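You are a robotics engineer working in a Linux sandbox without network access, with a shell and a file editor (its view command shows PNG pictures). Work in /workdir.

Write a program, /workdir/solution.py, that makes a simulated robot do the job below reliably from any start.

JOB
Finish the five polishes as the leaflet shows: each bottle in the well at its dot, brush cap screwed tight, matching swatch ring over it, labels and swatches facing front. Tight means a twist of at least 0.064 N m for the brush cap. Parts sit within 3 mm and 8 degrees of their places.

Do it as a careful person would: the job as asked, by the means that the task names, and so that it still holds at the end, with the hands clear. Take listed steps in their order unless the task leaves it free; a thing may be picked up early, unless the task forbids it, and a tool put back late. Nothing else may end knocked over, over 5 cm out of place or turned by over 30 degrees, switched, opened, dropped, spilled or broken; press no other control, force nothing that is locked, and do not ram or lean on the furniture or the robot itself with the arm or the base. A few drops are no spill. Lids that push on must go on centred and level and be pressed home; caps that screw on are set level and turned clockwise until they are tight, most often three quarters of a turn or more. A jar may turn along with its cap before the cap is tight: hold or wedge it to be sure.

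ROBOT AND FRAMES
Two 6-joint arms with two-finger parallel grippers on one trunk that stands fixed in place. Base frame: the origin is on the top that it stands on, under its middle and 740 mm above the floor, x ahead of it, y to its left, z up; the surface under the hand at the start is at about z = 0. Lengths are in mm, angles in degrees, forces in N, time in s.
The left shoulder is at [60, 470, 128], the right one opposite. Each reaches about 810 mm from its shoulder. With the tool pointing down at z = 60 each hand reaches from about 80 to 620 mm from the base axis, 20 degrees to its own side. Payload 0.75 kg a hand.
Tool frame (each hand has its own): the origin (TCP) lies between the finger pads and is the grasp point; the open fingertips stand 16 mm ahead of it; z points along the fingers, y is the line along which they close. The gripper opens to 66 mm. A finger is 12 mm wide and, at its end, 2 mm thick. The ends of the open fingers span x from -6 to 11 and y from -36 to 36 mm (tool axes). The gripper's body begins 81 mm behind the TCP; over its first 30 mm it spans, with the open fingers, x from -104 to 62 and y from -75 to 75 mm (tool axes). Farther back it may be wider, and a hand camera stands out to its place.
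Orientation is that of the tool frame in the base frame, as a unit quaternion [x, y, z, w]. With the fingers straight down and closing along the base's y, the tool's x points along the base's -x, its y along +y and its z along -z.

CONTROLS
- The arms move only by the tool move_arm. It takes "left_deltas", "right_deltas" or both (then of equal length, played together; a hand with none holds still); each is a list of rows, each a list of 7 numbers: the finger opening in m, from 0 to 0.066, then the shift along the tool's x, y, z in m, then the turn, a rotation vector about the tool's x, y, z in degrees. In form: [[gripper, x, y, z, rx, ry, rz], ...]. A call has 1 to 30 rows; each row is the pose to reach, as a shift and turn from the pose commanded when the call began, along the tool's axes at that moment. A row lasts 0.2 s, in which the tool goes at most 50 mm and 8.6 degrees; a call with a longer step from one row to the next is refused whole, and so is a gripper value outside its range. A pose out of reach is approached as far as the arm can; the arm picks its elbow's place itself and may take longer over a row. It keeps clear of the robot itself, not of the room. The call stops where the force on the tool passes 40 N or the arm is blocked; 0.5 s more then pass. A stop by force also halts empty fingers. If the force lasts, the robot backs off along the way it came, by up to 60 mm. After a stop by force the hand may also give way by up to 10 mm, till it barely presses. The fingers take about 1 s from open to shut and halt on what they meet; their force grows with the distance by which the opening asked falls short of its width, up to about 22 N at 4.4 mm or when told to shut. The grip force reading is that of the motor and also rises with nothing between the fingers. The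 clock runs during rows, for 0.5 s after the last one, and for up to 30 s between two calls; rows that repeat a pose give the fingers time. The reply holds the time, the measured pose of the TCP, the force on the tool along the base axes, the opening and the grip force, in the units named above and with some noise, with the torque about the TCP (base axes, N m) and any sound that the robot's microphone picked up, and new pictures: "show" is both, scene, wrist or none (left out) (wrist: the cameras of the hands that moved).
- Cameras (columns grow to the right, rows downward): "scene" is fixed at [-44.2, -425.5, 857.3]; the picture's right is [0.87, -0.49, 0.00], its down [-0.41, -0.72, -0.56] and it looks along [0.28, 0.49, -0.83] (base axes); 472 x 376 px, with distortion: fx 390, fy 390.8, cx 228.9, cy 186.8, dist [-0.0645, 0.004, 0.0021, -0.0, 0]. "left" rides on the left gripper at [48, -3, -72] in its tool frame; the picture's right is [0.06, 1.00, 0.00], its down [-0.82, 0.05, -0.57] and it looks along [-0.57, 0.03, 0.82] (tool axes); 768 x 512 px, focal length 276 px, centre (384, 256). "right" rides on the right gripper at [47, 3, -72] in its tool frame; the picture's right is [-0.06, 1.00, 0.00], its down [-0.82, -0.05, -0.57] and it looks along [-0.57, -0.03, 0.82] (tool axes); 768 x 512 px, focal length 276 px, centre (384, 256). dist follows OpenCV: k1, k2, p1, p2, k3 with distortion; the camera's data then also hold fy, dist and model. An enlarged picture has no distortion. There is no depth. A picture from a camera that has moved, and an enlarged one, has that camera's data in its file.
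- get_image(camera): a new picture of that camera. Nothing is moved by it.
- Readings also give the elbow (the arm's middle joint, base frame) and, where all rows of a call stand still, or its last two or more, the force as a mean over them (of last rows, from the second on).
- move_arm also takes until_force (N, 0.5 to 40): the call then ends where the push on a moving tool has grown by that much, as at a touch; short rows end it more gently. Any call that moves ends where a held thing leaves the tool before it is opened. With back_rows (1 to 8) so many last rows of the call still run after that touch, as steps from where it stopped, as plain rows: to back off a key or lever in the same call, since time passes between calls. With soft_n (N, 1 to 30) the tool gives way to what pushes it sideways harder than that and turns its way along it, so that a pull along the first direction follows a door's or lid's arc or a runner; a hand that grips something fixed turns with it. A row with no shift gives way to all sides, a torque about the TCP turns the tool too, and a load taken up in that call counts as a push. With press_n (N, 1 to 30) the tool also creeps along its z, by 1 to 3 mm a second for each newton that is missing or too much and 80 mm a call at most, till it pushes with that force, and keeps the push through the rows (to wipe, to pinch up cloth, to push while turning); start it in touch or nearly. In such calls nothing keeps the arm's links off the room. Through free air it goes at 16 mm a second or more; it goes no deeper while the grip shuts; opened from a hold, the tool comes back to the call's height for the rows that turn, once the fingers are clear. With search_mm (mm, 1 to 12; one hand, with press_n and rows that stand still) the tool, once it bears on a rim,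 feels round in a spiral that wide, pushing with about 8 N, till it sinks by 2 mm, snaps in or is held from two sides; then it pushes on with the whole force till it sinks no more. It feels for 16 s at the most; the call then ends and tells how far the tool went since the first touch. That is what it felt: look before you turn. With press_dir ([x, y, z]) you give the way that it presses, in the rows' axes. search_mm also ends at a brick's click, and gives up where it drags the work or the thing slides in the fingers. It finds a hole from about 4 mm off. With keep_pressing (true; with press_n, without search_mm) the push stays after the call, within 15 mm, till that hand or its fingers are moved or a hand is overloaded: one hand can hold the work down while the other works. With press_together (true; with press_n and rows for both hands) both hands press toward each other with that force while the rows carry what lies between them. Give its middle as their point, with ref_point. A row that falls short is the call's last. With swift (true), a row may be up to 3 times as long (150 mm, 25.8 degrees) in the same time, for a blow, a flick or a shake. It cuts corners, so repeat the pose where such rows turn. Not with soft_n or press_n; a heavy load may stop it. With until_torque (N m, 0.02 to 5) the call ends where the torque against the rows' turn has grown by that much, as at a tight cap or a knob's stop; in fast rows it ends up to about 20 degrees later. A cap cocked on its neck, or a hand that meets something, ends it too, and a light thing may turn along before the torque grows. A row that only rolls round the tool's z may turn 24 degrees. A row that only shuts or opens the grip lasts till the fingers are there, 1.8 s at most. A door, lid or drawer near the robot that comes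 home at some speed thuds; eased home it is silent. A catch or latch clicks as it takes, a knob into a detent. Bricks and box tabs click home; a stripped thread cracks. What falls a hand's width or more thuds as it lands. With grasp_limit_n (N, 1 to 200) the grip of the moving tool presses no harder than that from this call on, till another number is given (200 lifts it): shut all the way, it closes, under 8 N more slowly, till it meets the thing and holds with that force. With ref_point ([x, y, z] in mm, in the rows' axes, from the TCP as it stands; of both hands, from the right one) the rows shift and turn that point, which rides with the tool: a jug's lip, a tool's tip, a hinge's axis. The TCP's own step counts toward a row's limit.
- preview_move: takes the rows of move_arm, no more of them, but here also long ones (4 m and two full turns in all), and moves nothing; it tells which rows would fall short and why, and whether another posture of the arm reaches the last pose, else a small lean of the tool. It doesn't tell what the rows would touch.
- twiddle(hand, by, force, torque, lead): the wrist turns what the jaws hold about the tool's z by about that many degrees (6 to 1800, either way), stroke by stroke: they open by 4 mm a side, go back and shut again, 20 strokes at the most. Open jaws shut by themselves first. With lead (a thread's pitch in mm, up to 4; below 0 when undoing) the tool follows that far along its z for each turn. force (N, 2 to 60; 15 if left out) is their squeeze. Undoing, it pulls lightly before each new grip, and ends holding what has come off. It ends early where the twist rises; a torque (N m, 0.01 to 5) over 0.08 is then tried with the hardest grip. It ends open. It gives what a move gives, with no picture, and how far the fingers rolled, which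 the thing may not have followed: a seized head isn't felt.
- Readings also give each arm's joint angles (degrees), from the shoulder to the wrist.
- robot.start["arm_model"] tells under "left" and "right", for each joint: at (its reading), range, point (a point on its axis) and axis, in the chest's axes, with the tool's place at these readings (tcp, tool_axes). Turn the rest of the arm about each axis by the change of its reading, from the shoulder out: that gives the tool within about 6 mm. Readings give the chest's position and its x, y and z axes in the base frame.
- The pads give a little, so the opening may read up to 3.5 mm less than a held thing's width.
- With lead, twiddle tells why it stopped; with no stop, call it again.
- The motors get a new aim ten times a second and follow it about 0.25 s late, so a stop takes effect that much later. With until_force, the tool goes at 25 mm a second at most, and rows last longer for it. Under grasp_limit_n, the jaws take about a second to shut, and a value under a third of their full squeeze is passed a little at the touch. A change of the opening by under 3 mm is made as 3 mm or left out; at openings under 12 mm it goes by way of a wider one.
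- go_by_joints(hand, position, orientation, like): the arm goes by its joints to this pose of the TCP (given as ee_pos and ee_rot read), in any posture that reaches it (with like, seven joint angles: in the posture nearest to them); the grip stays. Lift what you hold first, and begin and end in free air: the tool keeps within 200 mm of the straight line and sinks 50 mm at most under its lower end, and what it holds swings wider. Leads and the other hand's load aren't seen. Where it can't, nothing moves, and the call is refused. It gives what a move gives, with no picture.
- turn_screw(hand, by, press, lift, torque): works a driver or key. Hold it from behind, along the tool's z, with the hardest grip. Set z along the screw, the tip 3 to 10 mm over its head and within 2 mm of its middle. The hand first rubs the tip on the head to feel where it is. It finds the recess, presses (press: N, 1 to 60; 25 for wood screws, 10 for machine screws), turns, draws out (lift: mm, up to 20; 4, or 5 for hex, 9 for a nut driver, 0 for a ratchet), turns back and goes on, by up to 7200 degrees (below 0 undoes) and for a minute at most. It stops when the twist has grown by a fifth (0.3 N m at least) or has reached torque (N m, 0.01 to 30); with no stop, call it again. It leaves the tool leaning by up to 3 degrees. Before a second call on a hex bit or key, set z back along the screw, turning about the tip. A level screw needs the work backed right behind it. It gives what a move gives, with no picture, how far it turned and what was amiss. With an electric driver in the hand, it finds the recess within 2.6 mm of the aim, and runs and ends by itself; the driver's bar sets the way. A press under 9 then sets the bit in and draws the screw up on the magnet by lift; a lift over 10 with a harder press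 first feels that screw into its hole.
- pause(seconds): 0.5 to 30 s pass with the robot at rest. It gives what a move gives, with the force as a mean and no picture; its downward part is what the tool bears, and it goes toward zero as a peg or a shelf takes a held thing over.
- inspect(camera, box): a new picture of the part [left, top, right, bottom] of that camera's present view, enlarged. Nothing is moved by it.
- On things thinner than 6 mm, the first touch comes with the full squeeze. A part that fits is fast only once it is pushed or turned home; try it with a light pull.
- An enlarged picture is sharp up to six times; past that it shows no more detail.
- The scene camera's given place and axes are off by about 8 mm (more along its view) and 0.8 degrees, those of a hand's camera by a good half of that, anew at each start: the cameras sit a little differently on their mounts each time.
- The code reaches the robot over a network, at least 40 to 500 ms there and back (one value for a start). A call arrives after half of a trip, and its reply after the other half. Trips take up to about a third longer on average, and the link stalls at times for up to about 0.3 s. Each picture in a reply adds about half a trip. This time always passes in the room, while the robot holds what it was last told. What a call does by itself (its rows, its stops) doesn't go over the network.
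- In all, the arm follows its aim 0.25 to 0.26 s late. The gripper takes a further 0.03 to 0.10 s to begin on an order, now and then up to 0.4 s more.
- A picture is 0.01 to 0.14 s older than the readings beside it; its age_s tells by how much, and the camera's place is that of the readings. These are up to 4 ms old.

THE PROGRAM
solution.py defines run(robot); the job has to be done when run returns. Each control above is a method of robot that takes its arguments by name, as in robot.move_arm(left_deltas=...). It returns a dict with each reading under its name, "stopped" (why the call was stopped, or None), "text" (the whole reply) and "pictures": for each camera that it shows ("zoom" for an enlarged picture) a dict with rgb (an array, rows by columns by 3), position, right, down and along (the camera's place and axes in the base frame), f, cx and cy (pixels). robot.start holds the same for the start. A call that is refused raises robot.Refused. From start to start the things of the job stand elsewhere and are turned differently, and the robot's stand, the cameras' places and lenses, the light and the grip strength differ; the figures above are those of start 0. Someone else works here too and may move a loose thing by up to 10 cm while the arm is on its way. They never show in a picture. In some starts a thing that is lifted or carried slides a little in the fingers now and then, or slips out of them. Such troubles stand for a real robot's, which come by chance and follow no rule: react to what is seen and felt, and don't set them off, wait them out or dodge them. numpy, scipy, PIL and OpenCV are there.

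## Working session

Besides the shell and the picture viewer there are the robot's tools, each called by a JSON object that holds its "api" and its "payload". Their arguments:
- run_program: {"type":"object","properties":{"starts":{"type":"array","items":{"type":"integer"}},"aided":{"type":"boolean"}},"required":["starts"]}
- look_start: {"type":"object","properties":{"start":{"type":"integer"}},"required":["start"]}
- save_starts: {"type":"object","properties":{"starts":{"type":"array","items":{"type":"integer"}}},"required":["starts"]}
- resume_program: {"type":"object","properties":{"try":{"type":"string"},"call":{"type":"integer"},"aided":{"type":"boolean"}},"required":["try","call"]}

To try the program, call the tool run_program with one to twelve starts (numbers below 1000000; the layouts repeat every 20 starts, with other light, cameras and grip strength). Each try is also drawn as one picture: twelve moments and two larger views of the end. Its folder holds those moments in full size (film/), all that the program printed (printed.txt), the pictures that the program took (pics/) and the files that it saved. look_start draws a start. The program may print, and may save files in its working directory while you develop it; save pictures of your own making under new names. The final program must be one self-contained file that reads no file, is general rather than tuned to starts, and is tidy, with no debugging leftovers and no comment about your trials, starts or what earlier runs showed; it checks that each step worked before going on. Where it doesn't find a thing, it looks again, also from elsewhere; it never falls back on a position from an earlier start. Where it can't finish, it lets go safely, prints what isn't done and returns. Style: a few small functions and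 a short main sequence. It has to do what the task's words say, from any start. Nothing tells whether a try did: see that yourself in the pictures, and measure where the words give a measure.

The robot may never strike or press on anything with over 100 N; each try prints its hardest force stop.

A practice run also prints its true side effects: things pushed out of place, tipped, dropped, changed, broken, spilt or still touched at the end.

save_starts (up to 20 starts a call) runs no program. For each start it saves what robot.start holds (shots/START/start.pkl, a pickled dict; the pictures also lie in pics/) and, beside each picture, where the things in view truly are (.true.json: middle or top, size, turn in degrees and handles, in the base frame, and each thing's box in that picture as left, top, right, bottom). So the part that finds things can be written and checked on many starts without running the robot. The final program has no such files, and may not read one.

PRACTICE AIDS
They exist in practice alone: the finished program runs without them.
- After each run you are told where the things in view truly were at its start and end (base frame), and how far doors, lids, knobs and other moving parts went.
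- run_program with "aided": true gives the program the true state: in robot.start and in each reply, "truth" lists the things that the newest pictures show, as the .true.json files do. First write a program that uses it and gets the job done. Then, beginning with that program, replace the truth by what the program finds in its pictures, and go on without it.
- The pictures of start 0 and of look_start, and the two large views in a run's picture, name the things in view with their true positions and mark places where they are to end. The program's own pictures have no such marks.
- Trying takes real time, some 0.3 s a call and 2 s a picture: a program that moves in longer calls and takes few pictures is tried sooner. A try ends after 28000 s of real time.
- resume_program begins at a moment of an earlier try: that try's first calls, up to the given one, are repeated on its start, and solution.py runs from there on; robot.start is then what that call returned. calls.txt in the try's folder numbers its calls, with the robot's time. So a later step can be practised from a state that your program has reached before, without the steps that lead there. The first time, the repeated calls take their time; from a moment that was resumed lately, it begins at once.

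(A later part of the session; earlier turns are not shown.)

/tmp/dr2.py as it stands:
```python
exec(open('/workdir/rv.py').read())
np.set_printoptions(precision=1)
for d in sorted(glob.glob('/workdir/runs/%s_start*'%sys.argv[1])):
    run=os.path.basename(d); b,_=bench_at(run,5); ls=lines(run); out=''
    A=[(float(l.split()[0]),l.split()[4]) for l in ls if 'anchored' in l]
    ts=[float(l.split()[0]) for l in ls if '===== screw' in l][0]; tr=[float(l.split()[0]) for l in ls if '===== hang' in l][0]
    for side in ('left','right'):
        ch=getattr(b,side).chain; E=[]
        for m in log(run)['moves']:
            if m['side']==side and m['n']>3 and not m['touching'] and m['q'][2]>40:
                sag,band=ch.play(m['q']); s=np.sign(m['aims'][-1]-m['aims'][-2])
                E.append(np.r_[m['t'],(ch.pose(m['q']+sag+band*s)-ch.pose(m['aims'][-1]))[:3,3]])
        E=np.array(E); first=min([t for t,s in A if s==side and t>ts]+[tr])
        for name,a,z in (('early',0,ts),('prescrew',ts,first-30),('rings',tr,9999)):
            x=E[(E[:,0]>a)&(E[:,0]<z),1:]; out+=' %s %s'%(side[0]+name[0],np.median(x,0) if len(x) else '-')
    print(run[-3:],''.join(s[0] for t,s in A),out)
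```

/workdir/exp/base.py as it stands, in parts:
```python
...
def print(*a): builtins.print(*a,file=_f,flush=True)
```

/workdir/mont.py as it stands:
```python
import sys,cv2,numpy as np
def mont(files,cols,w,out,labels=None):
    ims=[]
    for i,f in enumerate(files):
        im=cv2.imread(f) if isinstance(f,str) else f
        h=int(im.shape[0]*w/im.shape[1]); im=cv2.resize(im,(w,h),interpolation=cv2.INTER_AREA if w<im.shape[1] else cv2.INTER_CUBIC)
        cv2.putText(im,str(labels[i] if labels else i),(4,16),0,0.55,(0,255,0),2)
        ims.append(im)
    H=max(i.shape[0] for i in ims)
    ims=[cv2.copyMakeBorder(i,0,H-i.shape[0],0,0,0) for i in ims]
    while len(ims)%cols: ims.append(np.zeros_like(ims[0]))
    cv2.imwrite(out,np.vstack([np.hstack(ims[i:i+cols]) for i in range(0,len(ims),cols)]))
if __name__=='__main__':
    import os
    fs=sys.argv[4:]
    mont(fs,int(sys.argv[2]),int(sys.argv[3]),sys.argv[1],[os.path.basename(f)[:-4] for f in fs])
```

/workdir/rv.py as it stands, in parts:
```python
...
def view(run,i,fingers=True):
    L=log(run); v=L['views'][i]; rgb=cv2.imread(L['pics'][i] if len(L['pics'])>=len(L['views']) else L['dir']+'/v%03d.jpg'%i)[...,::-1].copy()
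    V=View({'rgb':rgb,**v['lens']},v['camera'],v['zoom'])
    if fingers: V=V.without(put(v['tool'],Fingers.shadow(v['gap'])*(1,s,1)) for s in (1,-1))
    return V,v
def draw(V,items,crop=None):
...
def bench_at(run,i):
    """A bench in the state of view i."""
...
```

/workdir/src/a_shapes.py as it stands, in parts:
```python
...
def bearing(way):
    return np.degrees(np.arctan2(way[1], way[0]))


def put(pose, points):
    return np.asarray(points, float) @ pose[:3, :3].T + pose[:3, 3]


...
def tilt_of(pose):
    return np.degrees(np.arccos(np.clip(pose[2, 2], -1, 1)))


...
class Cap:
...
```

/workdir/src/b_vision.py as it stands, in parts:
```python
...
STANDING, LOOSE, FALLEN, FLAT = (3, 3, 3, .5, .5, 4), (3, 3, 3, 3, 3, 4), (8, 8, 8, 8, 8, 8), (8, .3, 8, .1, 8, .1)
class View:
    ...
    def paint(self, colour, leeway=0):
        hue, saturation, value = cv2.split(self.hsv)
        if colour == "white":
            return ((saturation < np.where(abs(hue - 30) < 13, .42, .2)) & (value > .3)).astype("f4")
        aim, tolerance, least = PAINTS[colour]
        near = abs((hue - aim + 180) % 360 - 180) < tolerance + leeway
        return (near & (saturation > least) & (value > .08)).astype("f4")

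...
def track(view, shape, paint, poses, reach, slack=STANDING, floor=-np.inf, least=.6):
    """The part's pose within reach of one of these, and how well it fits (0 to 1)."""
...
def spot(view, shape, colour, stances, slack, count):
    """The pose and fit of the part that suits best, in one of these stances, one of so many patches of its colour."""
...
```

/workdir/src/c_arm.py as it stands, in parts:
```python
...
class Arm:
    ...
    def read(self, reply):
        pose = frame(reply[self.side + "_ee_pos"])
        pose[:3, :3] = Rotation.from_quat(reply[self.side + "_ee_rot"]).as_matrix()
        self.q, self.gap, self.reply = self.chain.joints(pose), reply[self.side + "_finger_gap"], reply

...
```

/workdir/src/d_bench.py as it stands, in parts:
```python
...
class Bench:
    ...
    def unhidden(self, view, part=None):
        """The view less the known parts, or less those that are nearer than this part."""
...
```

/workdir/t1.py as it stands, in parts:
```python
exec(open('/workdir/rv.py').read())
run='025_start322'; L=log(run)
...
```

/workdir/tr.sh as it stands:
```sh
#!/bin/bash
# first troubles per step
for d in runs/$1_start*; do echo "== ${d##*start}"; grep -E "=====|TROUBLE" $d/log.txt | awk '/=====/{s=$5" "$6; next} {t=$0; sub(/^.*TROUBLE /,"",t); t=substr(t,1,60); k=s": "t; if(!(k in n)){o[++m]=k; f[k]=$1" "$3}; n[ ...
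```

{"api": "run_program", "payload": {"starts": [394,398,399,400,401,402,403,404,405,406,407,427]}}

```text
start 394: the program ran to its end; ended at 1224 s after 847 calls; force stops 0; side effects: none; picture: runs/029_start394/film.png
truly, at the start (base frame, mm): house color rack middle [373.0, -57.0, 11.0], turned -87.0 degrees; house polish bottle middle [309.0, 312.0, 30.0], turned -115.0 degrees; house polish bottle middle [311.0, 239.0, 30.0], turned 82.0 degrees; house polish bottle middle [316.0, 152.0, 30.0], turned 47.0 degrees; house polish bottle middle [385.0, 284.0, 30.0], turned -99.0 degrees; house polish bottle middle [382.0, 184.0, 30.0], turned -162.0 degrees; swatch ring middle [299.0, -265.0, 19.0], turned -94.0 degrees; swatch ring middle [296.0, -311.0, 19.0], turned -94.0 degrees; swatch ring middle [293.0, -357.0, 19.0], turned -94.0 degrees; swatch ring middle [290.0, -403.0, 19.0], turned -94.0 degrees; swatch ring middle [287.0, -449.0, 19.0], turned -94.0 degrees; brush cap middle [368.0, -270.0, 41.0], turned -94.0 degrees; brush cap middle [390.0, -315.0, 15.0], turned -90.0 degrees; brush cap middle [362.0, -362.0, 41.0], turned -94.0 degrees; brush cap middle [359.0, -407.0, 41.0], turned -94.0 degrees; brush cap middle [356.0, -453.0, 41.0], turned -94.0 degrees
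truly, at the end (base frame, mm): house color rack middle [373.0, -57.0, 11.0], turned -87.0 degrees; house polish bottle middle [379.0, -56.0, 33.0], turned -90.0 degrees; house polish bottle middle [385.0, -172.0, 33.0], turned -91.0 degrees; house polish bottle middle [373.0, 60.0, 33.0], turned -91.0 degrees; house polish bottle middle [377.0, 2.0, 33.0], turned -87.0 degrees; house polish bottle middle [382.0, -114.0, 33.0], turned -87.0 degrees; swatch ring middle [380.0, -113.0, 58.0], turned -89.0 degrees; swatch ring middle [372.0, 60.0, 58.0], turned -91.0 degrees; swatch ring middle [384.0, -172.0, 58.0], turned -87.0 degrees; swatch ring middle [378.0, -57.0, 58.0], turned -89.0 degrees; swatch ring middle [374.0, 2.0, 58.0], turned -83.0 degrees; brush cap middle [373.0, 60.0, 48.0], turned -65.0 degrees; brush cap middle [385.0, -172.0, 48.0], turned 152.0 degrees; brush cap middle [377.0, 2.0, 48.0], turned -39.0 degrees; brush cap middle [379.0, -56.0, 48.0], turned -55.0 degrees; brush cap middle [382.0, -114.0, 48.0], turned -53.0 degrees

start 398: the program ran to its end; ended at 1727 s after 1164 calls; force stops 0; side effects: none; picture: runs/029_start398/film.png
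truly, at the start (base frame, mm): house color rack middle [296.0, 63.0, 11.0], turned -98.0 degrees; house polish bottle middle [282.0, 413.0, 30.0], turned 6.0 degrees; house polish bottle middle [270.0, 364.0, 30.0], turned -95.0 degrees; house polish bottle middle [276.0, 297.0, 30.0], turned -84.0 degrees; house polish bottle middle [341.0, 403.0, 30.0], turned -92.0 degrees; house polish bottle middle [344.0, 332.0, 30.0], turned -78.0 degrees; swatch ring middle [248.0, -168.0, 19.0], turned -82.0 degrees; swatch ring middle [238.0, -215.0, 19.0], turned 85.0 degrees; swatch ring middle [261.0, -259.0, 19.0], turned -82.0 degrees; swatch ring middle [268.0, -305.0, 19.0], turned -82.0 degrees; swatch ring middle [275.0, -350.0, 19.0], turned -82.0 degrees; brush cap middle [316.0, -158.0, 41.0], turned -82.0 degrees; brush cap middle [323.0, -204.0, 41.0], turned -82.0 degrees; brush cap middle [329.0, -249.0, 41.0], turned -82.0 degrees; brush cap middle [336.0, -295.0, 41.0], turned -82.0 degrees; brush cap middle [343.0, -340.0, 41.0], turned -82.0 degrees
truly, at the end (base frame, mm): house color rack middle [296.0, 63.0, 11.0], turned -98.0 degrees; house polish bottle middle [303.0, 63.0, 33.0], turned -100.0 degrees; house polish bottle middle [286.0, -53.0, 33.0], turned -98.0 degrees; house polish bottle middle [319.0, 177.0, 33.0], turned -101.0 degrees; house polish bottle middle [310.0, 120.0, 33.0], turned -101.0 degrees; house polish bottle middle [294.0, 5.0, 33.0], turned -98.0 degrees; swatch ring middle [292.0, 6.0, 58.0], turned -98.0 degrees; swatch ring middle [318.0, 177.0, 58.0], turned -102.0 degrees; swatch ring middle [284.0, -53.0, 58.0], turned -100.0 degrees; swatch ring middle [301.0, 64.0, 58.0], turned -102.0 degrees; swatch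 ring middle [309.0, 119.0, 58.0], turned -98.0 degrees; brush cap middle [319.0, 177.0, 49.0], turned -32.0 degrees; brush cap middle [310.0, 120.0, 48.0], turned -102.0 degrees; brush cap middle [303.0, 63.0, 48.0], turned -82.0 degrees; brush cap middle [294.0, 5.0, 48.0], turned -37.0 degrees; brush cap middle [286.0, -53.0, 48.0], turned -52.0 degrees

start 399: the program ran to its end; ended at 1368 s after 818 calls; force stops 0; side effects: none; picture: runs/029_start399/film.png
truly, at the start (base frame, mm): house color rack middle [339.0, 62.0, 11.0], turned -104.0 degrees; house polish bottle middle [288.0, 449.0, 30.0], turned -108.0 degrees; house polish bottle middle [279.0, 391.0, 30.0], turned -173.0 degrees; house polish bottle middle [233.0, 324.0, 30.0], turned -111.0 degrees; house polish bottle middle [339.0, 390.0, 30.0], turned -119.0 degrees; house polish bottle middle [309.0, 325.0, 30.0], turned -105.0 degrees; swatch ring middle [282.0, -147.0, 19.0], turned -99.0 degrees; swatch ring middle [274.0, -192.0, 19.0], turned -99.0 degrees; swatch ring middle [267.0, -238.0, 19.0], turned -99.0 degrees; swatch ring middle [260.0, -283.0, 19.0], turned -99.0 degrees; swatch ring middle [253.0, -329.0, 19.0], turned -99.0 degrees; brush cap middle [350.0, -157.0, 41.0], turned -99.0 degrees; brush cap middle [342.0, -203.0, 41.0], turned -99.0 degrees; brush cap middle [335.0, -248.0, 41.0], turned -99.0 degrees; brush cap middle [328.0, -294.0, 41.0], turned -99.0 degrees; brush cap middle [321.0, -339.0, 41.0], turned -99.0 degrees
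truly, at the end (base frame, mm): house color rack middle [339.0, 62.0, 11.0], turned -104.0 degrees; house polish bottle middle [346.0, 61.0, 33.0], turned -106.0 degrees; house polish bottle middle [319.0, -52.0, 33.0], turned -104.0 degrees; house polish bottle middle [373.0, 174.0, 33.0], turned -106.0 degrees; house polish bottle middle [359.0, 117.0, 33.0], turned -105.0 degrees; house polish bottle middle [333.0, 5.0, 33.0], turned -104.0 degrees; swatch ring middle [331.0, 6.0, 58.0], turned -106.0 degrees; swatch ring middle [372.0, 175.0, 58.0], turned -106.0 degrees; swatch ring middle [317.0, -52.0, 58.0], turned -101.0 degrees; swatch ring middle [345.0, 61.0, 58.0], turned -107.0 degrees; swatch ring middle [357.0, 117.0, 58.0], turned -104.0 degrees; brush cap middle [373.0, 174.0, 48.0], turned -79.0 degrees; brush cap middle [359.0, 117.0, 48.0], turned -135.0 degrees; brush cap middle [346.0, 61.0, 48.0], turned -117.0 degrees; brush cap middle [333.0, 5.0, 48.0], turned -68.0 degrees; brush cap middle [319.0, -52.0, 48.0], turned 88.0 degrees

start 400: the program ran to its end; ended at 1180 s after 755 calls; force stops 0; side effects: none; picture: runs/029_start400/film.png
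truly, at the start (base frame, mm): house color rack middle [358.0, 57.0, 11.0], turned 100.0 degrees; house polish bottle middle [284.0, 418.0, 30.0], turned -89.0 degrees; house polish bottle middle [254.0, 334.0, 30.0], turned -39.0 degrees; house polish bottle middle [273.0, 283.0, 30.0], turned -92.0 degrees; house polish bottle middle [352.0, 379.0, 30.0], turned -100.0 degrees; house polish bottle middle [341.0, 288.0, 30.0], turned 80.0 degrees; swatch ring middle [245.0, -149.0, 19.0], turned -89.0 degrees; swatch ring middle [245.0, -195.0, 19.0], turned -89.0 degrees; swatch ring middle [246.0, -241.0, 19.0], turned -89.0 degrees; swatch ring middle [246.0, -287.0, 19.0], turned -89.0 degrees; swatch ring middle [247.0, -333.0, 19.0], turned -89.0 degrees; brush cap middle [313.0, -148.0, 41.0], turned -89.0 degrees; brush cap middle [314.0, -194.0, 41.0], turned -89.0 degrees; brush cap middle [315.0, -240.0, 41.0], turned -89.0 degrees; brush cap middle [315.0, -286.0, 41.0], turned -89.0 degrees; brush cap middle [316.0, -332.0, 41.0], turned -89.0 degrees
truly, at the end (base frame, mm): house color rack middle [358.0, 57.0, 11.0], turned 100.0 degrees; house polish bottle middle [352.0, 57.0, 33.0], turned 99.0 degrees; house polish bottle middle [332.0, 170.0, 33.0], turned 97.0 degrees; house polish bottle middle [372.0, -58.0, 33.0], turned 98.0 degrees; house polish bottle middle [363.0, 0.0, 33.0], turned 100.0 degrees; house polish bottle middle [342.0, 113.0, 33.0], turned 97.0 degrees; swatch ring middle [344.0, 113.0, 58.0], turned 98.0 degrees; swatch ring middle [375.0, -57.0, 58.0], turned 100.0 degrees; swatch ring middle [335.0, 170.0, 58.0], turned 96.0 degrees; swatch ring middle [354.0, 58.0, 58.0], turned 100.0 degrees; swatch ring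 middle [365.0, 1.0, 58.0], turned 100.0 degrees; brush cap middle [332.0, 170.0, 48.0], turned -41.0 degrees; brush cap middle [342.0, 113.0, 48.0], turned -61.0 degrees; brush cap middle [352.0, 57.0, 48.0], turned -99.0 degrees; brush cap middle [363.0, 0.0, 48.0], turned -78.0 degrees; brush cap middle [372.0, -58.0, 48.0], turned -74.0 degrees

start 401: the program ran to its end; ended at 1557 s after 908 calls; force stops 0; side effects: none; picture: runs/029_start401/film.png
truly, at the start (base frame, mm): house color rack middle [311.0, 48.0, 11.0], turned -93.0 degrees; house polish bottle middle [266.0, 421.0, 30.0], turned -87.0 degrees; house polish bottle middle [260.0, 353.0, 30.0], turned -101.0 degrees; house polish bottle middle [251.0, 267.0, 30.0], turned -139.0 degrees; house polish bottle middle [335.0, 384.0, 30.0], turned -98.0 degrees; house polish bottle middle [349.0, 311.0, 30.0], turned -162.0 degrees; swatch ring middle [243.0, -164.0, 19.0], turned -90.0 degrees; swatch ring middle [243.0, -210.0, 19.0], turned -90.0 degrees; swatch ring middle [243.0, -256.0, 19.0], turned -90.0 degrees; swatch ring middle [243.0, -302.0, 19.0], turned -90.0 degrees; swatch ring middle [244.0, -362.0, 19.0], turned 77.0 degrees; brush cap middle [312.0, -165.0, 41.0], turned -90.0 degrees; brush cap middle [312.0, -211.0, 41.0], turned -90.0 degrees; brush cap middle [312.0, -257.0, 41.0], turned -90.0 degrees; brush cap middle [285.0, -310.0, 15.0], turned 86.0 degrees; brush cap middle [312.0, -349.0, 41.0], turned -90.0 degrees
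truly, at the end (base frame, mm): house color rack middle [311.0, 48.0, 11.0], turned -93.0 degrees; house polish bottle middle [318.0, 47.0, 33.0], turned -92.0 degrees; house polish bottle middle [312.0, -68.0, 33.0], turned -93.0 degrees; house polish bottle middle [323.0, 163.0, 33.0], turned -96.0 degrees; house polish bottle middle [321.0, 105.0, 33.0], turned -94.0 degrees; house polish bottle middle [316.0, -11.0, 33.0], turned -93.0 degrees; swatch ring middle [314.0, -11.0, 58.0], turned -92.0 degrees; swatch ring middle [321.0, 163.0, 58.0], turned -94.0 degrees; swatch ring middle [310.0, -69.0, 58.0], turned -91.0 degrees; swatch ring middle [316.0, 47.0, 58.0], turned -95.0 degrees; swatch ring middle [319.0, 104.0, 58.0], turned -93.0 degrees; brush cap middle [323.0, 163.0, 48.0], turned -52.0 degrees; brush cap middle [321.0, 105.0, 48.0], turned -95.0 degrees; brush cap middle [318.0, 47.0, 48.0], turned -75.0 degrees; brush cap middle [312.0, -68.0, 48.0], turned -49.0 degrees; brush cap middle [316.0, -11.0, 48.0], turned -31.0 degrees

start 402: the program ran to its end; ended at 1461 s after 943 calls; force stops 0; side effects: none; picture: runs/029_start402/film.png
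truly, at the start (base frame, mm): house color rack middle [340.0, -64.0, 11.0], turned -91.0 degrees; house polish bottle middle [312.0, 348.0, 30.0], turned -84.0 degrees; house polish bottle middle [328.0, 281.0, 30.0], turned 111.0 degrees; house polish bottle middle [322.0, 201.0, 30.0], turned -53.0 degrees; house polish bottle middle [383.0, 314.0, 30.0], turned -95.0 degrees; house polish bottle middle [382.0, 243.0, 30.0], turned -81.0 degrees; swatch ring middle [311.0, -268.0, 19.0], turned -90.0 degrees; swatch ring middle [311.0, -314.0, 19.0], turned -90.0 degrees; swatch ring middle [311.0, -360.0, 19.0], turned -90.0 degrees; swatch ring middle [311.0, -406.0, 19.0], turned -90.0 degrees; swatch ring middle [311.0, -452.0, 19.0], turned -90.0 degrees; brush cap middle [380.0, -268.0, 41.0], turned -90.0 degrees; brush cap middle [380.0, -314.0, 41.0], turned -90.0 degrees; brush cap middle [380.0, -360.0, 41.0], turned -90.0 degrees; brush cap middle [411.0, -391.0, 15.0], turned -99.0 degrees; brush cap middle [380.0, -452.0, 41.0], turned -90.0 degrees
truly, at the end (base frame, mm): house color rack middle [339.0, -63.0, 11.0], turned -91.0 degrees; house polish bottle middle [346.0, -63.0, 33.0], turned -93.0 degrees; house polish bottle middle [344.0, -180.0, 33.0], turned -93.0 degrees; house polish bottle middle [349.0, 53.0, 33.0], turned -92.0 degrees; house polish bottle middle [348.0, -5.0, 33.0], turned -94.0 degrees; house polish bottle middle [345.0, -121.0, 33.0], turned -94.0 degrees; swatch ring middle [343.0, -120.0, 58.0], turned -92.0 degrees; swatch ring middle [348.0, 54.0, 58.0], turned -94.0 degrees; swatch ring middle [343.0, -179.0, 58.0], turned -91.0 degrees; swatch ring middle [345.0, -63.0, 58.0], turned -94.0 degrees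; swatch ring middle [346.0, -5.0, 58.0], turned -91.0 degrees; brush cap middle [349.0, 53.0, 48.0], turned -98.0 degrees; brush cap middle [348.0, -5.0, 48.0], turned 77.0 degrees; brush cap middle [346.0, -63.0, 48.0], turned -42.0 degrees; brush cap middle [344.0, -180.0, 48.0], turned 106.0 degrees; brush cap middle [345.0, -121.0, 48.0], turned -49.0 degrees

start 403: the program ran to its end; ended at 1567 s after 870 calls; force stops 0; side effects: none; picture: runs/029_start403/film.png
truly, at the start (base frame, mm): house color rack middle [284.0, 47.0, 11.0], turned -79.0 degrees; house polish bottle middle [248.0, 398.0, 30.0], turned 22.0 degrees; house polish bottle middle [256.0, 351.0, 30.0], turned -91.0 degrees; house polish bottle middle [267.0, 284.0, 30.0], turned -80.0 degrees; house polish bottle middle [324.0, 395.0, 30.0], turned -88.0 degrees; house polish bottle middle [332.0, 324.0, 30.0], turned -74.0 degrees; swatch ring middle [257.0, -166.0, 19.0], turned -93.0 degrees; swatch ring middle [255.0, -212.0, 19.0], turned -93.0 degrees; swatch ring middle [253.0, -258.0, 19.0], turned -93.0 degrees; swatch ring middle [251.0, -304.0, 19.0], turned -93.0 degrees; swatch ring middle [243.0, -364.0, 19.0], turned 176.0 degrees; brush cap middle [326.0, -169.0, 41.0], turned -93.0 degrees; brush cap middle [324.0, -215.0, 41.0], turned -93.0 degrees; brush cap middle [348.0, -277.0, 15.0], turned 93.0 degrees; brush cap middle [320.0, -307.0, 41.0], turned -93.0 degrees; brush cap middle [318.0, -353.0, 41.0], turned -93.0 degrees
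truly, at the end (base frame, mm): house color rack middle [284.0, 47.0, 11.0], turned -79.0 degrees; house polish bottle middle [290.0, 49.0, 33.0], turned -82.0 degrees; house polish bottle middle [313.0, -65.0, 33.0], turned -80.0 degrees; house polish bottle middle [269.0, 162.0, 33.0], turned -79.0 degrees; house polish bottle middle [280.0, 106.0, 33.0], turned -80.0 degrees; house polish bottle middle [301.0, -9.0, 33.0], turned -81.0 degrees; swatch ring middle [299.0, -9.0, 58.0], turned -81.0 degrees; swatch ring middle [267.0, 163.0, 58.0], turned -80.0 degrees; swatch ring middle [312.0, -65.0, 58.0], turned -79.0 degrees; swatch ring middle [289.0, 49.0, 58.0], turned -80.0 degrees; swatch ring middle [278.0, 106.0, 58.0], turned -83.0 degrees; brush cap middle [269.0, 162.0, 48.0], turned -47.0 degrees; brush cap middle [280.0, 106.0, 48.0], turned -119.0 degrees; brush cap middle [313.0, -65.0, 48.0], turned -19.0 degrees; brush cap middle [290.0, 49.0, 48.0], turned -90.0 degrees; brush cap middle [301.0, -9.0, 48.0], turned -45.0 degrees

start 404: the program ran to its end; ended at 496 s after 363 calls; force stops 0; side effects: none; picture: runs/029_start404/film.png
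truly, at the start (base frame, mm): house color rack middle [226.0, 19.0, 11.0], turned 87.0 degrees; house polish bottle middle [219.0, 402.0, 30.0], turned -91.0 degrees; house polish bottle middle [212.0, 316.0, 30.0], turned -74.0 degrees; house polish bottle middle [203.0, 267.0, 30.0], turned -94.0 degrees; house polish bottle middle [285.0, 361.0, 30.0], turned -102.0 degrees; house polish bottle middle [276.0, 257.0, 30.0], turned 17.0 degrees; swatch ring middle [218.0, -215.0, 19.0], turned -92.0 degrees; swatch ring middle [217.0, -261.0, 19.0], turned -92.0 degrees; swatch ring middle [215.0, -307.0, 19.0], turned -92.0 degrees; swatch ring middle [214.0, -353.0, 19.0], turned -92.0 degrees; swatch ring middle [212.0, -399.0, 19.0], turned -92.0 degrees; brush cap middle [287.0, -217.0, 41.0], turned -92.0 degrees; brush cap middle [286.0, -263.0, 41.0], turned -92.0 degrees; brush cap middle [284.0, -309.0, 41.0], turned -92.0 degrees; brush cap middle [256.0, -358.0, 15.0], turned -100.0 degrees; brush cap middle [281.0, -401.0, 41.0], turned -92.0 degrees
truly, at the end (base frame, mm): house color rack middle [226.0, 19.0, 11.0], turned 87.0 degrees; house polish bottle middle [219.0, 19.0, 33.0], turned 87.0 degrees; house polish bottle middle [226.0, 134.0, 33.0], turned 87.0 degrees; house polish bottle middle [214.0, -97.0, 33.0], turned 87.0 degrees; house polish bottle middle [216.0, -39.0, 33.0], turned 87.0 degrees; house polish bottle middle [223.0, 77.0, 33.0], turned 87.0 degrees; swatch ring middle [218.0, -215.0, 19.0], turned -92.0 degrees; swatch ring middle [217.0, -261.0, 19.0], turned -92.0 degrees; swatch ring middle [215.0, -307.0, 19.0], turned -92.0 degrees; swatch ring middle [214.0, -353.0, 19.0], turned -92.0 degrees; swatch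 ring middle [212.0, -399.0, 19.0], turned -92.0 degrees; brush cap middle [226.0, 134.0, 54.0], turned -29.0 degrees; brush cap middle [223.0, 77.0, 54.0], turned -66.0 degrees; brush cap middle [219.0, 19.0, 54.0], turned -72.0 degrees; brush cap middle [254.0, -357.0, 15.0], turned 173.0 degrees; brush cap middle [216.0, -39.0, 54.0], turned -43.0 degrees
^^^^
  File "solution.py", line 1742, in work_through
    queue = [polish for polish in queue if not attempt(bench, step, polish)]
                                               ~~~~~~~^^^^^^^^^^^^^^^^^^^^^
  File "solution.py", line 1727, in attempt
    DBG.note('=====', step.__name__, polish.colour)  #DBG
    ~~~~~~~~^^^^^^^^^^^^^^^^^^^^^^^^^^^^^^^^^^^^^^^
  File "solution.py", line 1785, in note
    if a[0] == '=====' and DBG.troubles > 12: raise RuntimeError('enough troubles')
                                              ^^^^^^^^^^^^^^^^^^^^^^^^^^^^^^^^^^^^^
RuntimeError: enough troubles

start 405: the program ran to its end; ended at 1197 s after 702 calls; force stops 0; side effects: none; picture: runs/029_start405/film.png
truly, at the start (base frame, mm): house color rack middle [300.0, 39.0, 11.0], turned -83.0 degrees; house polish bottle middle [271.0, 439.0, 30.0], turned -81.0 degrees; house polish bottle middle [272.0, 371.0, 30.0], turned -95.0 degrees; house polish bottle middle [278.0, 303.0, 30.0], turned -84.0 degrees; house polish bottle middle [343.0, 409.0, 30.0], turned -92.0 degrees; house polish bottle middle [342.0, 350.0, 30.0], turned 108.0 degrees; swatch ring middle [261.0, -168.0, 19.0], turned -90.0 degrees; swatch ring middle [261.0, -214.0, 19.0], turned -90.0 degrees; swatch ring middle [261.0, -260.0, 19.0], turned -90.0 degrees; swatch ring middle [261.0, -306.0, 19.0], turned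 -90.0 degrees; swatch ring middle [261.0, -352.0, 19.0], turned -90.0 degrees; brush cap middle [330.0, -168.0, 41.0], turned -90.0 degrees; brush cap middle [330.0, -214.0, 41.0], turned -90.0 degrees; brush cap middle [330.0, -260.0, 41.0], turned -90.0 degrees; brush cap middle [330.0, -306.0, 41.0], turned -90.0 degrees; brush cap middle [330.0, -352.0, 41.0], turned -90.0 degrees
truly, at the end (base frame, mm): house color rack middle [300.0, 39.0, 11.0], turned -83.0 degrees; house polish bottle middle [307.0, 41.0, 33.0], turned -83.0 degrees; house polish bottle middle [321.0, -75.0, 33.0], turned -83.0 degrees; house polish bottle middle [293.0, 156.0, 33.0], turned -85.0 degrees; house polish bottle middle [300.0, 99.0, 33.0], turned -83.0 degrees; house polish bottle middle [313.0, -17.0, 33.0], turned -85.0 degrees; swatch ring middle [312.0, -17.0, 58.0], turned -85.0 degrees; swatch ring middle [291.0, 155.0, 58.0], turned -85.0 degrees; swatch ring middle [320.0, -76.0, 58.0], turned -83.0 degrees; swatch ring middle [305.0, 41.0, 58.0], turned -87.0 degrees; swatch ring middle [297.0, 99.0, 58.0], turned -85.0 degrees; brush cap middle [293.0, 156.0, 48.0], turned -109.0 degrees; brush cap middle [300.0, 99.0, 48.0], turned -69.0 degrees; brush cap middle [307.0, 41.0, 48.0], turned -61.0 degrees; brush cap middle [313.0, -17.0, 48.0], turned -63.0 degrees; brush cap middle [321.0, -75.0, 48.0], turned -32.0 degrees

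start 406: the program ran to its end; ended at 1183 s after 693 calls; force stops 0; side effects: none; picture: runs/029_start406/film.png
truly, at the start (base frame, mm): house color rack middle [367.0, 47.0, 11.0], turned 95.0 degrees; house polish bottle middle [279.0, 354.0, 30.0], turned -105.0 degrees; house polish bottle middle [274.0, 286.0, 30.0], turned -94.0 degrees; house polish bottle middle [355.0, 380.0, 30.0], turned -102.0 degrees; house polish bottle middle [346.0, 309.0, 30.0], turned -88.0 degrees; swatch ring middle [258.0, -156.0, 19.0], turned -92.0 degrees; swatch ring middle [256.0, -202.0, 19.0], turned -92.0 degrees; swatch ring middle [255.0, -248.0, 19.0], turned -92.0 degrees; swatch ring middle [253.0, -294.0, 19.0], turned -92.0 degrees; swatch ring middle [251.0, -340.0, 19.0], turned -92.0 degrees; brush cap middle [327.0, -159.0, 41.0], turned -92.0 degrees; brush cap middle [325.0, -204.0, 41.0], turned -92.0 degrees; brush cap middle [323.0, -250.0, 41.0], turned -92.0 degrees; brush cap middle [322.0, -296.0, 41.0], turned -92.0 degrees; brush cap middle [320.0, -342.0, 41.0], turned -92.0 degrees; polish set leaflet middle [543.0, 54.0, 133.0], turned -86.0 degrees
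truly, at the end (base frame, mm): house color rack middle [367.0, 47.0, 11.0], turned 95.0 degrees; house polish bottle middle [361.0, 47.0, 33.0], turned 94.0 degrees; house polish bottle middle [352.0, 162.0, 33.0], turned 94.0 degrees; house polish bottle middle [370.0, -68.0, 33.0], turned 94.0 degrees; house polish bottle middle [365.0, -11.0, 33.0], turned 94.0 degrees; house polish bottle middle [356.0, 104.0, 33.0], turned 95.0 degrees; swatch ring middle [358.0, 104.0, 58.0], turned 96.0 degrees; swatch ring middle [372.0, -68.0, 58.0], turned 93.0 degrees; swatch ring middle [353.0, 162.0, 58.0], turned 95.0 degrees; swatch ring middle [363.0, 48.0, 58.0], turned 96.0 degrees; swatch ring middle [367.0, -11.0, 58.0], turned 97.0 degrees; brush cap middle [352.0, 162.0, 48.0], turned -21.0 degrees; brush cap middle [356.0, 104.0, 48.0], turned 6.0 degrees; brush cap middle [361.0, 47.0, 48.0], turned -41.0 degrees; brush cap middle [365.0, -11.0, 48.0], turned -73.0 degrees; brush cap middle [370.0, -68.0, 48.0], turned -66.0 degrees

start 407: the program ran to its end; ended at 2156 s after 1253 calls; force stops 0; side effects: none; picture: runs/029_start407/film.png
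truly, at the start (base frame, mm): house color rack middle [400.0, 6.0, 11.0], turned 85.0 degrees; house polish bottle middle [308.0, 376.0, 30.0], turned 169.0 degrees; house polish bottle middle [314.0, 307.0, 30.0], turned -108.0 degrees; house polish bottle middle [305.0, 240.0, 30.0], turned -97.0 degrees; house polish bottle middle [392.0, 329.0, 30.0], turned -105.0 degrees; house polish bottle middle [379.0, 259.0, 30.0], turned -91.0 degrees; swatch ring middle [296.0, -219.0, 19.0], turned -86.0 degrees; swatch ring middle [299.0, -265.0, 19.0], turned -86.0 degrees; swatch ring middle [303.0, -310.0, 19.0], turned -86.0 degrees; swatch ring middle [306.0, -356.0, 19.0], turned -86.0 degrees; swatch ring middle [309.0, -402.0, 19.0], turned -86.0 degrees; brush cap middle [365.0, -214.0, 41.0], turned -86.0 degrees; brush cap middle [368.0, -260.0, 41.0], turned -86.0 degrees; brush cap middle [371.0, -306.0, 41.0], turned -86.0 degrees; brush cap middle [344.0, -357.0, 15.0], turned 85.0 degrees; brush cap middle [378.0, -397.0, 41.0], turned -86.0 degrees
truly, at the end (base frame, mm): house color rack middle [400.0, 6.0, 11.0], turned 85.0 degrees; house polish bottle middle [393.0, 6.0, 33.0], turned 84.0 degrees; house polish bottle middle [405.0, 122.0, 33.0], turned 84.0 degrees; house polish bottle middle [383.0, -109.0, 33.0], turned 83.0 degrees; house polish bottle middle [389.0, -51.0, 33.0], turned 85.0 degrees; house polish bottle middle [400.0, 64.0, 33.0], turned 85.0 degrees; swatch ring middle [401.0, 64.0, 58.0], turned 86.0 degrees; swatch ring middle [385.0, -108.0, 58.0], turned 85.0 degrees; swatch ring middle [408.0, 121.0, 58.0], turned 82.0 degrees; swatch ring middle [395.0, 7.0, 58.0], turned 84.0 degrees; swatch ring middle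 [392.0, -50.0, 58.0], turned 85.0 degrees; brush cap middle [405.0, 122.0, 48.0], turned -48.0 degrees; brush cap middle [400.0, 64.0, 48.0], turned -30.0 degrees; brush cap middle [393.0, 6.0, 48.0], turned -31.0 degrees; brush cap middle [383.0, -109.0, 48.0], turned -68.0 degrees; brush cap middle [389.0, -51.0, 48.0], turned -62.0 degrees

start 427: the program ran to its end; ended at 1510 s after 869 calls; force stops 0; side effects: none; picture: runs/029_start427/film.png
truly, at the start (base frame, mm): house color rack middle [400.0, 6.0, 11.0], turned 85.0 degrees; house polish bottle middle [308.0, 376.0, 30.0], turned 169.0 degrees; house polish bottle middle [314.0, 307.0, 30.0], turned -108.0 degrees; house polish bottle middle [305.0, 240.0, 30.0], turned -97.0 degrees; house polish bottle middle [392.0, 329.0, 30.0], turned -105.0 degrees; house polish bottle middle [379.0, 259.0, 30.0], turned -91.0 degrees; swatch ring middle [296.0, -219.0, 19.0], turned -86.0 degrees; swatch ring middle [299.0, -265.0, 19.0], turned -86.0 degrees; swatch ring middle [303.0, -310.0, 19.0], turned -86.0 degrees; swatch ring middle [306.0, -356.0, 19.0], turned -86.0 degrees; swatch ring middle [309.0, -402.0, 19.0], turned -86.0 degrees; brush cap middle [365.0, -214.0, 41.0], turned -86.0 degrees; brush cap middle [368.0, -260.0, 41.0], turned -86.0 degrees; brush cap middle [371.0, -306.0, 41.0], turned -86.0 degrees; brush cap middle [344.0, -357.0, 15.0], turned 85.0 degrees; brush cap middle [378.0, -397.0, 41.0], turned -86.0 degrees
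truly, at the end (base frame, mm): house color rack middle [400.0, 6.0, 11.0], turned 85.0 degrees; house polish bottle middle [394.0, 7.0, 33.0], turned 85.0 degrees; house polish bottle middle [405.0, 121.0, 33.0], turned 83.0 degrees; house polish bottle middle [383.0, -109.0, 33.0], turned 82.0 degrees; house polish bottle middle [389.0, -51.0, 33.0], turned 85.0 degrees; house polish bottle middle [400.0, 64.0, 33.0], turned 84.0 degrees; swatch ring middle [401.0, 65.0, 58.0], turned 83.0 degrees; swatch ring middle [386.0, -108.0, 58.0], turned 83.0 degrees; swatch ring middle [407.0, 121.0, 58.0], turned 81.0 degrees; swatch ring middle [396.0, 7.0, 58.0], turned 83.0 degrees; swatch ring middle [391.0, -52.0, 58.0], turned 87.0 degrees; brush cap middle [405.0, 121.0, 48.0], turned -58.0 degrees; brush cap middle [400.0, 64.0, 48.0], turned -22.0 degrees; brush cap middle [394.0, 7.0, 48.0], turned -39.0 degrees; brush cap middle [383.0, -109.0, 48.0], turned -69.0 degrees; brush cap middle [389.0, -51.0, 48.0], turned -49.0 degrees
```

```bash
cd /workdir; ./tr.sh 029 8; python3 /tmp/dr2.py 029 2>&1 | cut -c1-220 | head -14; grep -n "=====" runs/029_start404/log.txt | sed -n 9,12p
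```

```text
== 394
  207 v31 stand_bottle yellow: the yellow bottle is no longer where it was x1
  674 v117 seat_cap pink: the cap does not slip over the neck x1
== 398
  434 v70 seat_cap teal: the cap does not slip over the neck x1
  584 v95 seat_cap pink: the cap has not slipped over the neck x2
  755 v162 seat_cap pink: stopped in row 5 (right hand): the held thing left the tool; x1
  767 v169 seat_cap pink: neither hand can take the pink bottle x2
  792 v172 seat_cap pink: there is no room for that grasp of the pink bottle x1
  858 v179 seat_cap pink: the pink bottle does not go in x3
  1217 v209 screw_cap teal: the cap is not screwed down tight x1
== 399
  159 v25 stand_bottle teal: the teal bottle is no longer where it was x1
  578 v86 seat_cap pink: the brush has missed the bottle x1
== 400
== 401
  587 v74 seat_cap purple: the cap does not slip over the neck x2
== 402
  453 v74 seat_cap yellow: the cap has not slipped over the neck x1
  911 v121 screw_cap yellow: the cap is not screwed down tight x1
  938 v134 screw_cap yellow: neither hand can take the yellow bottle x3
== 403
  127 v21 stand_bottle pink: the bottle does not sit right in its well x1
  284 v44 stand_bottle yellow: the yellow bottle is no longer where it was x1
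  338 v55 stand_bottle yellow: stopped in row 5 (left hand): the held thing left the tool;  x1
== 404
  411 v62 seat_cap red: neither hand can take the gold cap x13
== 405
== 406
== 407
  1165 v123 hang_ring teal: the left arm finds no way to [410.   0. 107.] x1
  1170 v127 hang_ring teal: the left arm finds no way to [410.  -0. 108.] x2
  1290 v155 hang_ring teal: the teal bottle is no longer where it was x2
  1644 v240 hang_ring red: the teal bottle is nowhere to be seen x1
  1722 v262 hang_ring red: the teal bottle is no longer where it was x4
  2098 v369 hang_ring red: the right arm finds no way to [401.   2.  89.] x1
== 427
  732 v99 seat_cap red: the cap does not slip over the neck x1
394 rlrrrrllr  le [ 0.3 -0.6 -0.3] lp - lr [ 0.1  0.1 -0.2] re [ 0.2  0.8 -0.7] rp [ 0.   1.2 -2.2] rr [-0.1  0.2 -0.5]
398 lrrllrllllllr  le [ 0.1 -0.4 -0.2] lp - lr [ 0.3 -0.8 -0.4] re [ 0.4  0.5 -0.9] rp [ 0.6  1.4 -0.4] rr [ 0.   0.5 -0.4]
399 lrrlllllr  le [-0.3 -0.4 -0.4] lp - lr [ 0.5 -0.3 -0.4] re [ 0.4 -0.  -0. ] rp [ 0.1  1.2 -0.4] rr [ 0.7  0.9 -0.7]
400 lrrrllllr  le [ 0.1 -0.7 -0.3] lp - lr [ 0.6 -0.4 -0.2] re [ 0.4  0.1 -0.5] rp [ 2.1  0.1 -1. ] rr [ 0.4  0.4 -0.2]
401 lrrrllllr  le [-0.4 -0.7 -0.2] lp - lr [ 0.4 -1.1 -0.4] re [ 0.2  1.2 -0.1] rp [ 0.7  3.1 -0.5] rr [0.1 0.6 0. ]
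402 rlrrrlrllr  le [ 0.4 -0.8 -0.2] lp - lr [-0.9  0.4 -0.5] re [ 0.4  0.6 -0.3] rp [ 1.1 -0.3 -0.9] rr [ 0.2  0.2 -0.8]
403 lrlrrrllllr  le [-0.4 -0.3 -0.5] lp - lr [-0.  -0.1 -0.4] re [ 0.6  0.6 -0.2] rp [0.1 2.  0. ] rr [-0.4  0.5 -0.3]
Traceback (most recent call last):
  File "/tmp/dr2.py", line 6, in <module>
    ts=[float(l.split()[0]) for l in ls if '===== screw' in l][0]; tr=[float(l.split()[0]) for l in ls if '===== hang' in l][0]
       ~~~~~~~~~~~~~~~~~~~~~~~~~~~~~~~~~~~~~~~~~~~~~~~~~~~~~~~^^^
IndexError: list index out of range
232: 373 c251 v57 ===== seat_cap yellow
258: 411 c283 v62 ===== seat_cap red
263: 422 c289 v64 ===== seat_cap red
268: 426 c294 v66 ===== seat_cap red
```

```bash
cd /workdir && grep -n -E "stray|gold cap \(|spot gold" runs/029_start404/log.txt | cut -c1-200 | head -30; sed -n 256,272p runs/029_start404/log.txt | cut -c1-200; cat rv.py
```

```text
133: 250 c155 v37 spot gold cap 0.89 [ 278.29 -404.99   36.93]
134: 250 c155 v37 spot gold cap 0.82 [ 285.14 -221.1    38.97]
135: 250 c155 v37 spot gold cap 0.70 [ 281.71 -312.6    37.93]
136: 250 c155 v37 spot gold cap 0.68 [ 283.66 -266.87   37.58]
137: 250 c155 v37 spot gold cap 0.39 [ 243.34 -359.9    37.97]
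143: 250 c156 v38 stray gold cap 4 0.73 (array([ 254., -358.,   15.]), 90, -100)
144: 250 c157 v39 stray gold cap 4 0.71 (array([ 254., -358.,   15.]), 90, -100)
145: 250 c158 v40 stray gold cap 4 0.33 (array([231., -38.,  14.]), 137, 80)
146: 262 c161 v42 stray gold cap 2.50 0.61 (array([ 254., -360.,   21.]), 135, -96)
147: 262 c161 v42   gold cap (array([ 278., -405.,   37.]), 0, 0, True)
148: 262 c161 v42   gold cap (array([ 285., -221.,   39.]), 0, 0, True)
149: 262 c161 v42   gold cap (array([ 282., -313.,   38.]), 0, 0, True)
150: 262 c161 v42   gold cap (array([ 284., -267.,   38.]), 0, 0, True)
151: 262 c161 v42   gold cap (array([ 254., -360.,   21.]), -6, 135, True)
 411 c283 v62 see gold cap 0.98 [-1.07 -0.41  0.85  0.6  -0.52 -0.4 ]
 411 c283 v62 RIM [-1.07 -0.41  5.85  0.43 -0.58 -0.4 ] 0.80
 411 c283 v62 ===== seat_cap red
 411 c283 v62 TROUBLE neither hand can take the gold cap
 422 c289 v64 see rack 0.81 [ 0.17 -0.43  1.08 -0.09 -0.28 -0.12]
 422 c289 v64 see red bottle 0.98 [-0.98 -0.71 -0.94 -0.84 -0.01  0.2 ]
 422 c289 v64 BOTTLE [-0.97 -0.95  0.52  0.08  0.08  0.  ]
 422 c289 v64 ===== seat_cap red
 422 c289 v64 TROUBLE neither hand can take the gold cap
 426 c294 v66 see rack 0.88 [ 0.03  0.05  0.13 -0.02 -0.16  0.02]
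 426 c294 v66 see red bottle 0.97 [-0.1   0.08 -0.39 -0.04  0.1  -0.04]
 426 c294 v66 BOTTLE [-1.03 -0.88  0.46  0.07  0.35 -0.04]
 426 c294 v66 ===== seat_cap red
 426 c294 v66 TROUBLE neither hand can take the gold cap
 429 c299 v68 see rack 0.91 [ 0.09  0.07  0.15 -0.01 -0.14 -0.01]
 429 c299 v68 see red bottle 0.98 [ 0.03 -0.09 -0.    0.04 -0.11  0.1 ]
 429 c299 v68 BOTTLE [-0.98 -0.97  0.75  0.12  0.38  0.06]
"""Replay of logged views with the present sources."""
import pickle, glob, sys, time, os, re
for f in ('a_shapes','b_vision','c_arm','d_bench','e_job'): exec(open(f'/workdir/src/{f}.py').read())
np.set_printoptions(precision=2,suppress=True,linewidth=170)
from mont import mont
class _D:
    def __getattr__(s,n): return lambda *a,**k:None
DBG=_D()
_logs={}
def log(run):
    d=glob.glob(f'/workdir/runs/{run}')[0]
    if d not in _logs:
        L=pickle.load(open(d+'/log.pkl','rb')); L['dir']=d; L['pics']=sorted(p for p in glob.glob(d+'/pics/*.png') if not os.path.basename(p).startswith('000'))
        L['pics'].sort(key=lambda p:int(os.path.basename(p).split('_')[0])); _logs[d]=L
    return _logs[d]
def view(run,i,fingers=True):
    L=log(run); v=L['views'][i]; rgb=cv2.imread(L['pics'][i] if len(L['pics'])>=len(L['views']) else L['dir']+'/v%03d.jpg'%i)[...,::-1].copy()
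    V=View({'rgb':rgb,**v['lens']},v['camera'],v['zoom'])
    if fingers: V=V.without(put(v['tool'],Fingers.shadow(v['gap'])*(1,s,1)) for s in (1,-1))
    return V,v
def draw(V,items,crop=None):
    im=(V.rgb*(.7+.3*V.clear[...,None]))[...,::-1].astype('u1').copy(); k=1
    if crop is not None:
        c=V.pixels(crop[0]); k=512/(2*crop[1]*V.scale(crop[0])); im=cv2.warpAffine(im,np.array([[k,0,256-k*c[0]],[0,k,256-k*c[1]]]),(512,512),flags=cv2.INTER_CUBIC)
    for n,(shape,pose) in enumerate(items):
        uv=V.trace(pose,shape.edges(V.eye(pose)))[0]
        if crop is not None: uv=(uv-c)*k+256
        for u in uv[(abs(uv)<2000).all(1)]: cv2.circle(im,tuple(int(a*8) for a in u),9,[(0,255,0),(255,160,0),(255,0,255)][n%3],-1,cv2.LINE_AA,3)
    return im
def lines(run): return open(log(run)['dir']+'/log.txt').read().split('\n')
RUNS19=[f'019_start{s}' for s in (121,123,124,125,130,132,136,139)]
def bench_at(run,i):
    """A bench in the state of view i."""
    import pickle as pk
    L=log(run); v=L['views'][i]
    class R: start=pk.load(open('/workdir/shots/%d/start.pkl'%(int(run.split('start')[1])%20),'rb')); Refused=Exception
    b=Bench(R); b.rack=v['rack']
    for p,pose in zip(b.parts,v['parts']): p.pose=None if pose is None else pose.copy(); p.front_known=True
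    arm=b.left if v['side']=='left' else b.right
    arm.q=arm.joints(v['tool']); arm.gap=v['gap']; arm.hold=v['hold']; arm.held=None if v['held'] is None else b.parts[v['held']]
    return b,arm
```

View /workdir/runs/029_start404/film.png

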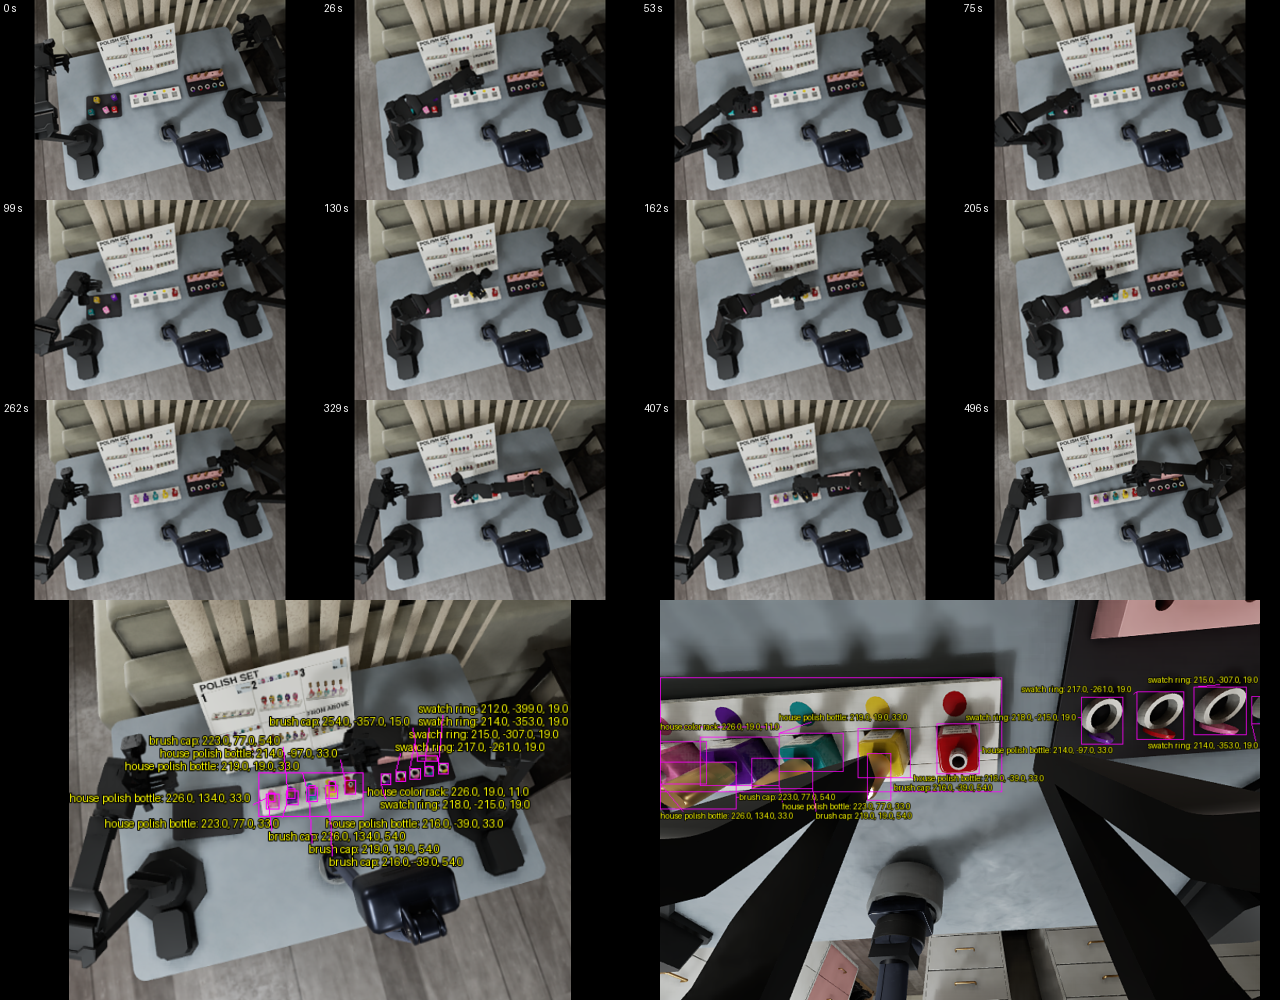

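```bash
cd /workdir && cat > /tmp/s1.py <<'E'
exec(open('/workdir/rv.py').read())
run='029_start404'
ims=[]
for i in (38,42):
    b,arm=bench_at(run,i); V,v=view(run,i); U=b.unhidden(V)
    res=[]
    for st in Cap.fallen:
        p,f=spot(U,Cap,'gold',[st],FALLEN,2); res.append((p,f))
        if p is not None: print(i,round(tilt_of(st)),st[2,3],round(f,2),p[:3,3].round(),round(tilt_of(p)),round(bearing(p[:3,2])))
    if i==38: first=max(res,key=lambda h:h[1])[0]
    p,f=track(U,Cap,U.paint('gold'),[first],8,FALLEN); print('track',f,p[:3,3],tilt_of(p),bearing(p[:3,2]))
    ims.append(draw(U,[(LyingCap,p),(LyingCap,max(res,key=lambda h:h[1])[0])],(put(first,(0,0,10)),50)))
cv2.imwrite('/tmp/a.png',np.hstack(ims))
E
python3 /tmp/s1.py
```

```text
38 0 38.0 0.39 [ 247. -359.   42.] 6 150
38 90 15.0 0.73 [ 254. -358.   15.] 90 -100
38 90 30.0 0.51 [ 252. -352.   30.] 90 -95
38 90 47.0 0.55 [ 250. -347.   47.] 90 -95
38 115 25.0 0.64 [ 255. -373.   -3.] 113 -94
38 135 35.0 0.58 [ 254. -379.    0.] 130 -89
38 70 20.0 0.67 [ 254. -357.   17.] 91 -100
track 0.7272727272727273 [ 253.95 -357.92   15.02] 89.98281648951107 -100.27877064725129
42 0 38.0 0.43 [ 251. -384.   35.] 5 117
42 90 15.0 0.61 [ 254. -358.   15.] 90 -100
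42 90 30.0 0.44 [ 253. -359.   30.] 90 -99
42 90 47.0 0.3 [ 254. -363.   47.] 90 -99
42 115 25.0 0.61 [ 255. -356.    9.] 93 -100
42 135 35.0 0.61 [ 254. -360.   21.] 135 -96
42 70 20.0 0.48 [ 250. -387.    1.] 65 82
track 0.6111111111111112 [ 254.1  -358.36   15.35] 90.0335503256643 -100.20610391487496
```

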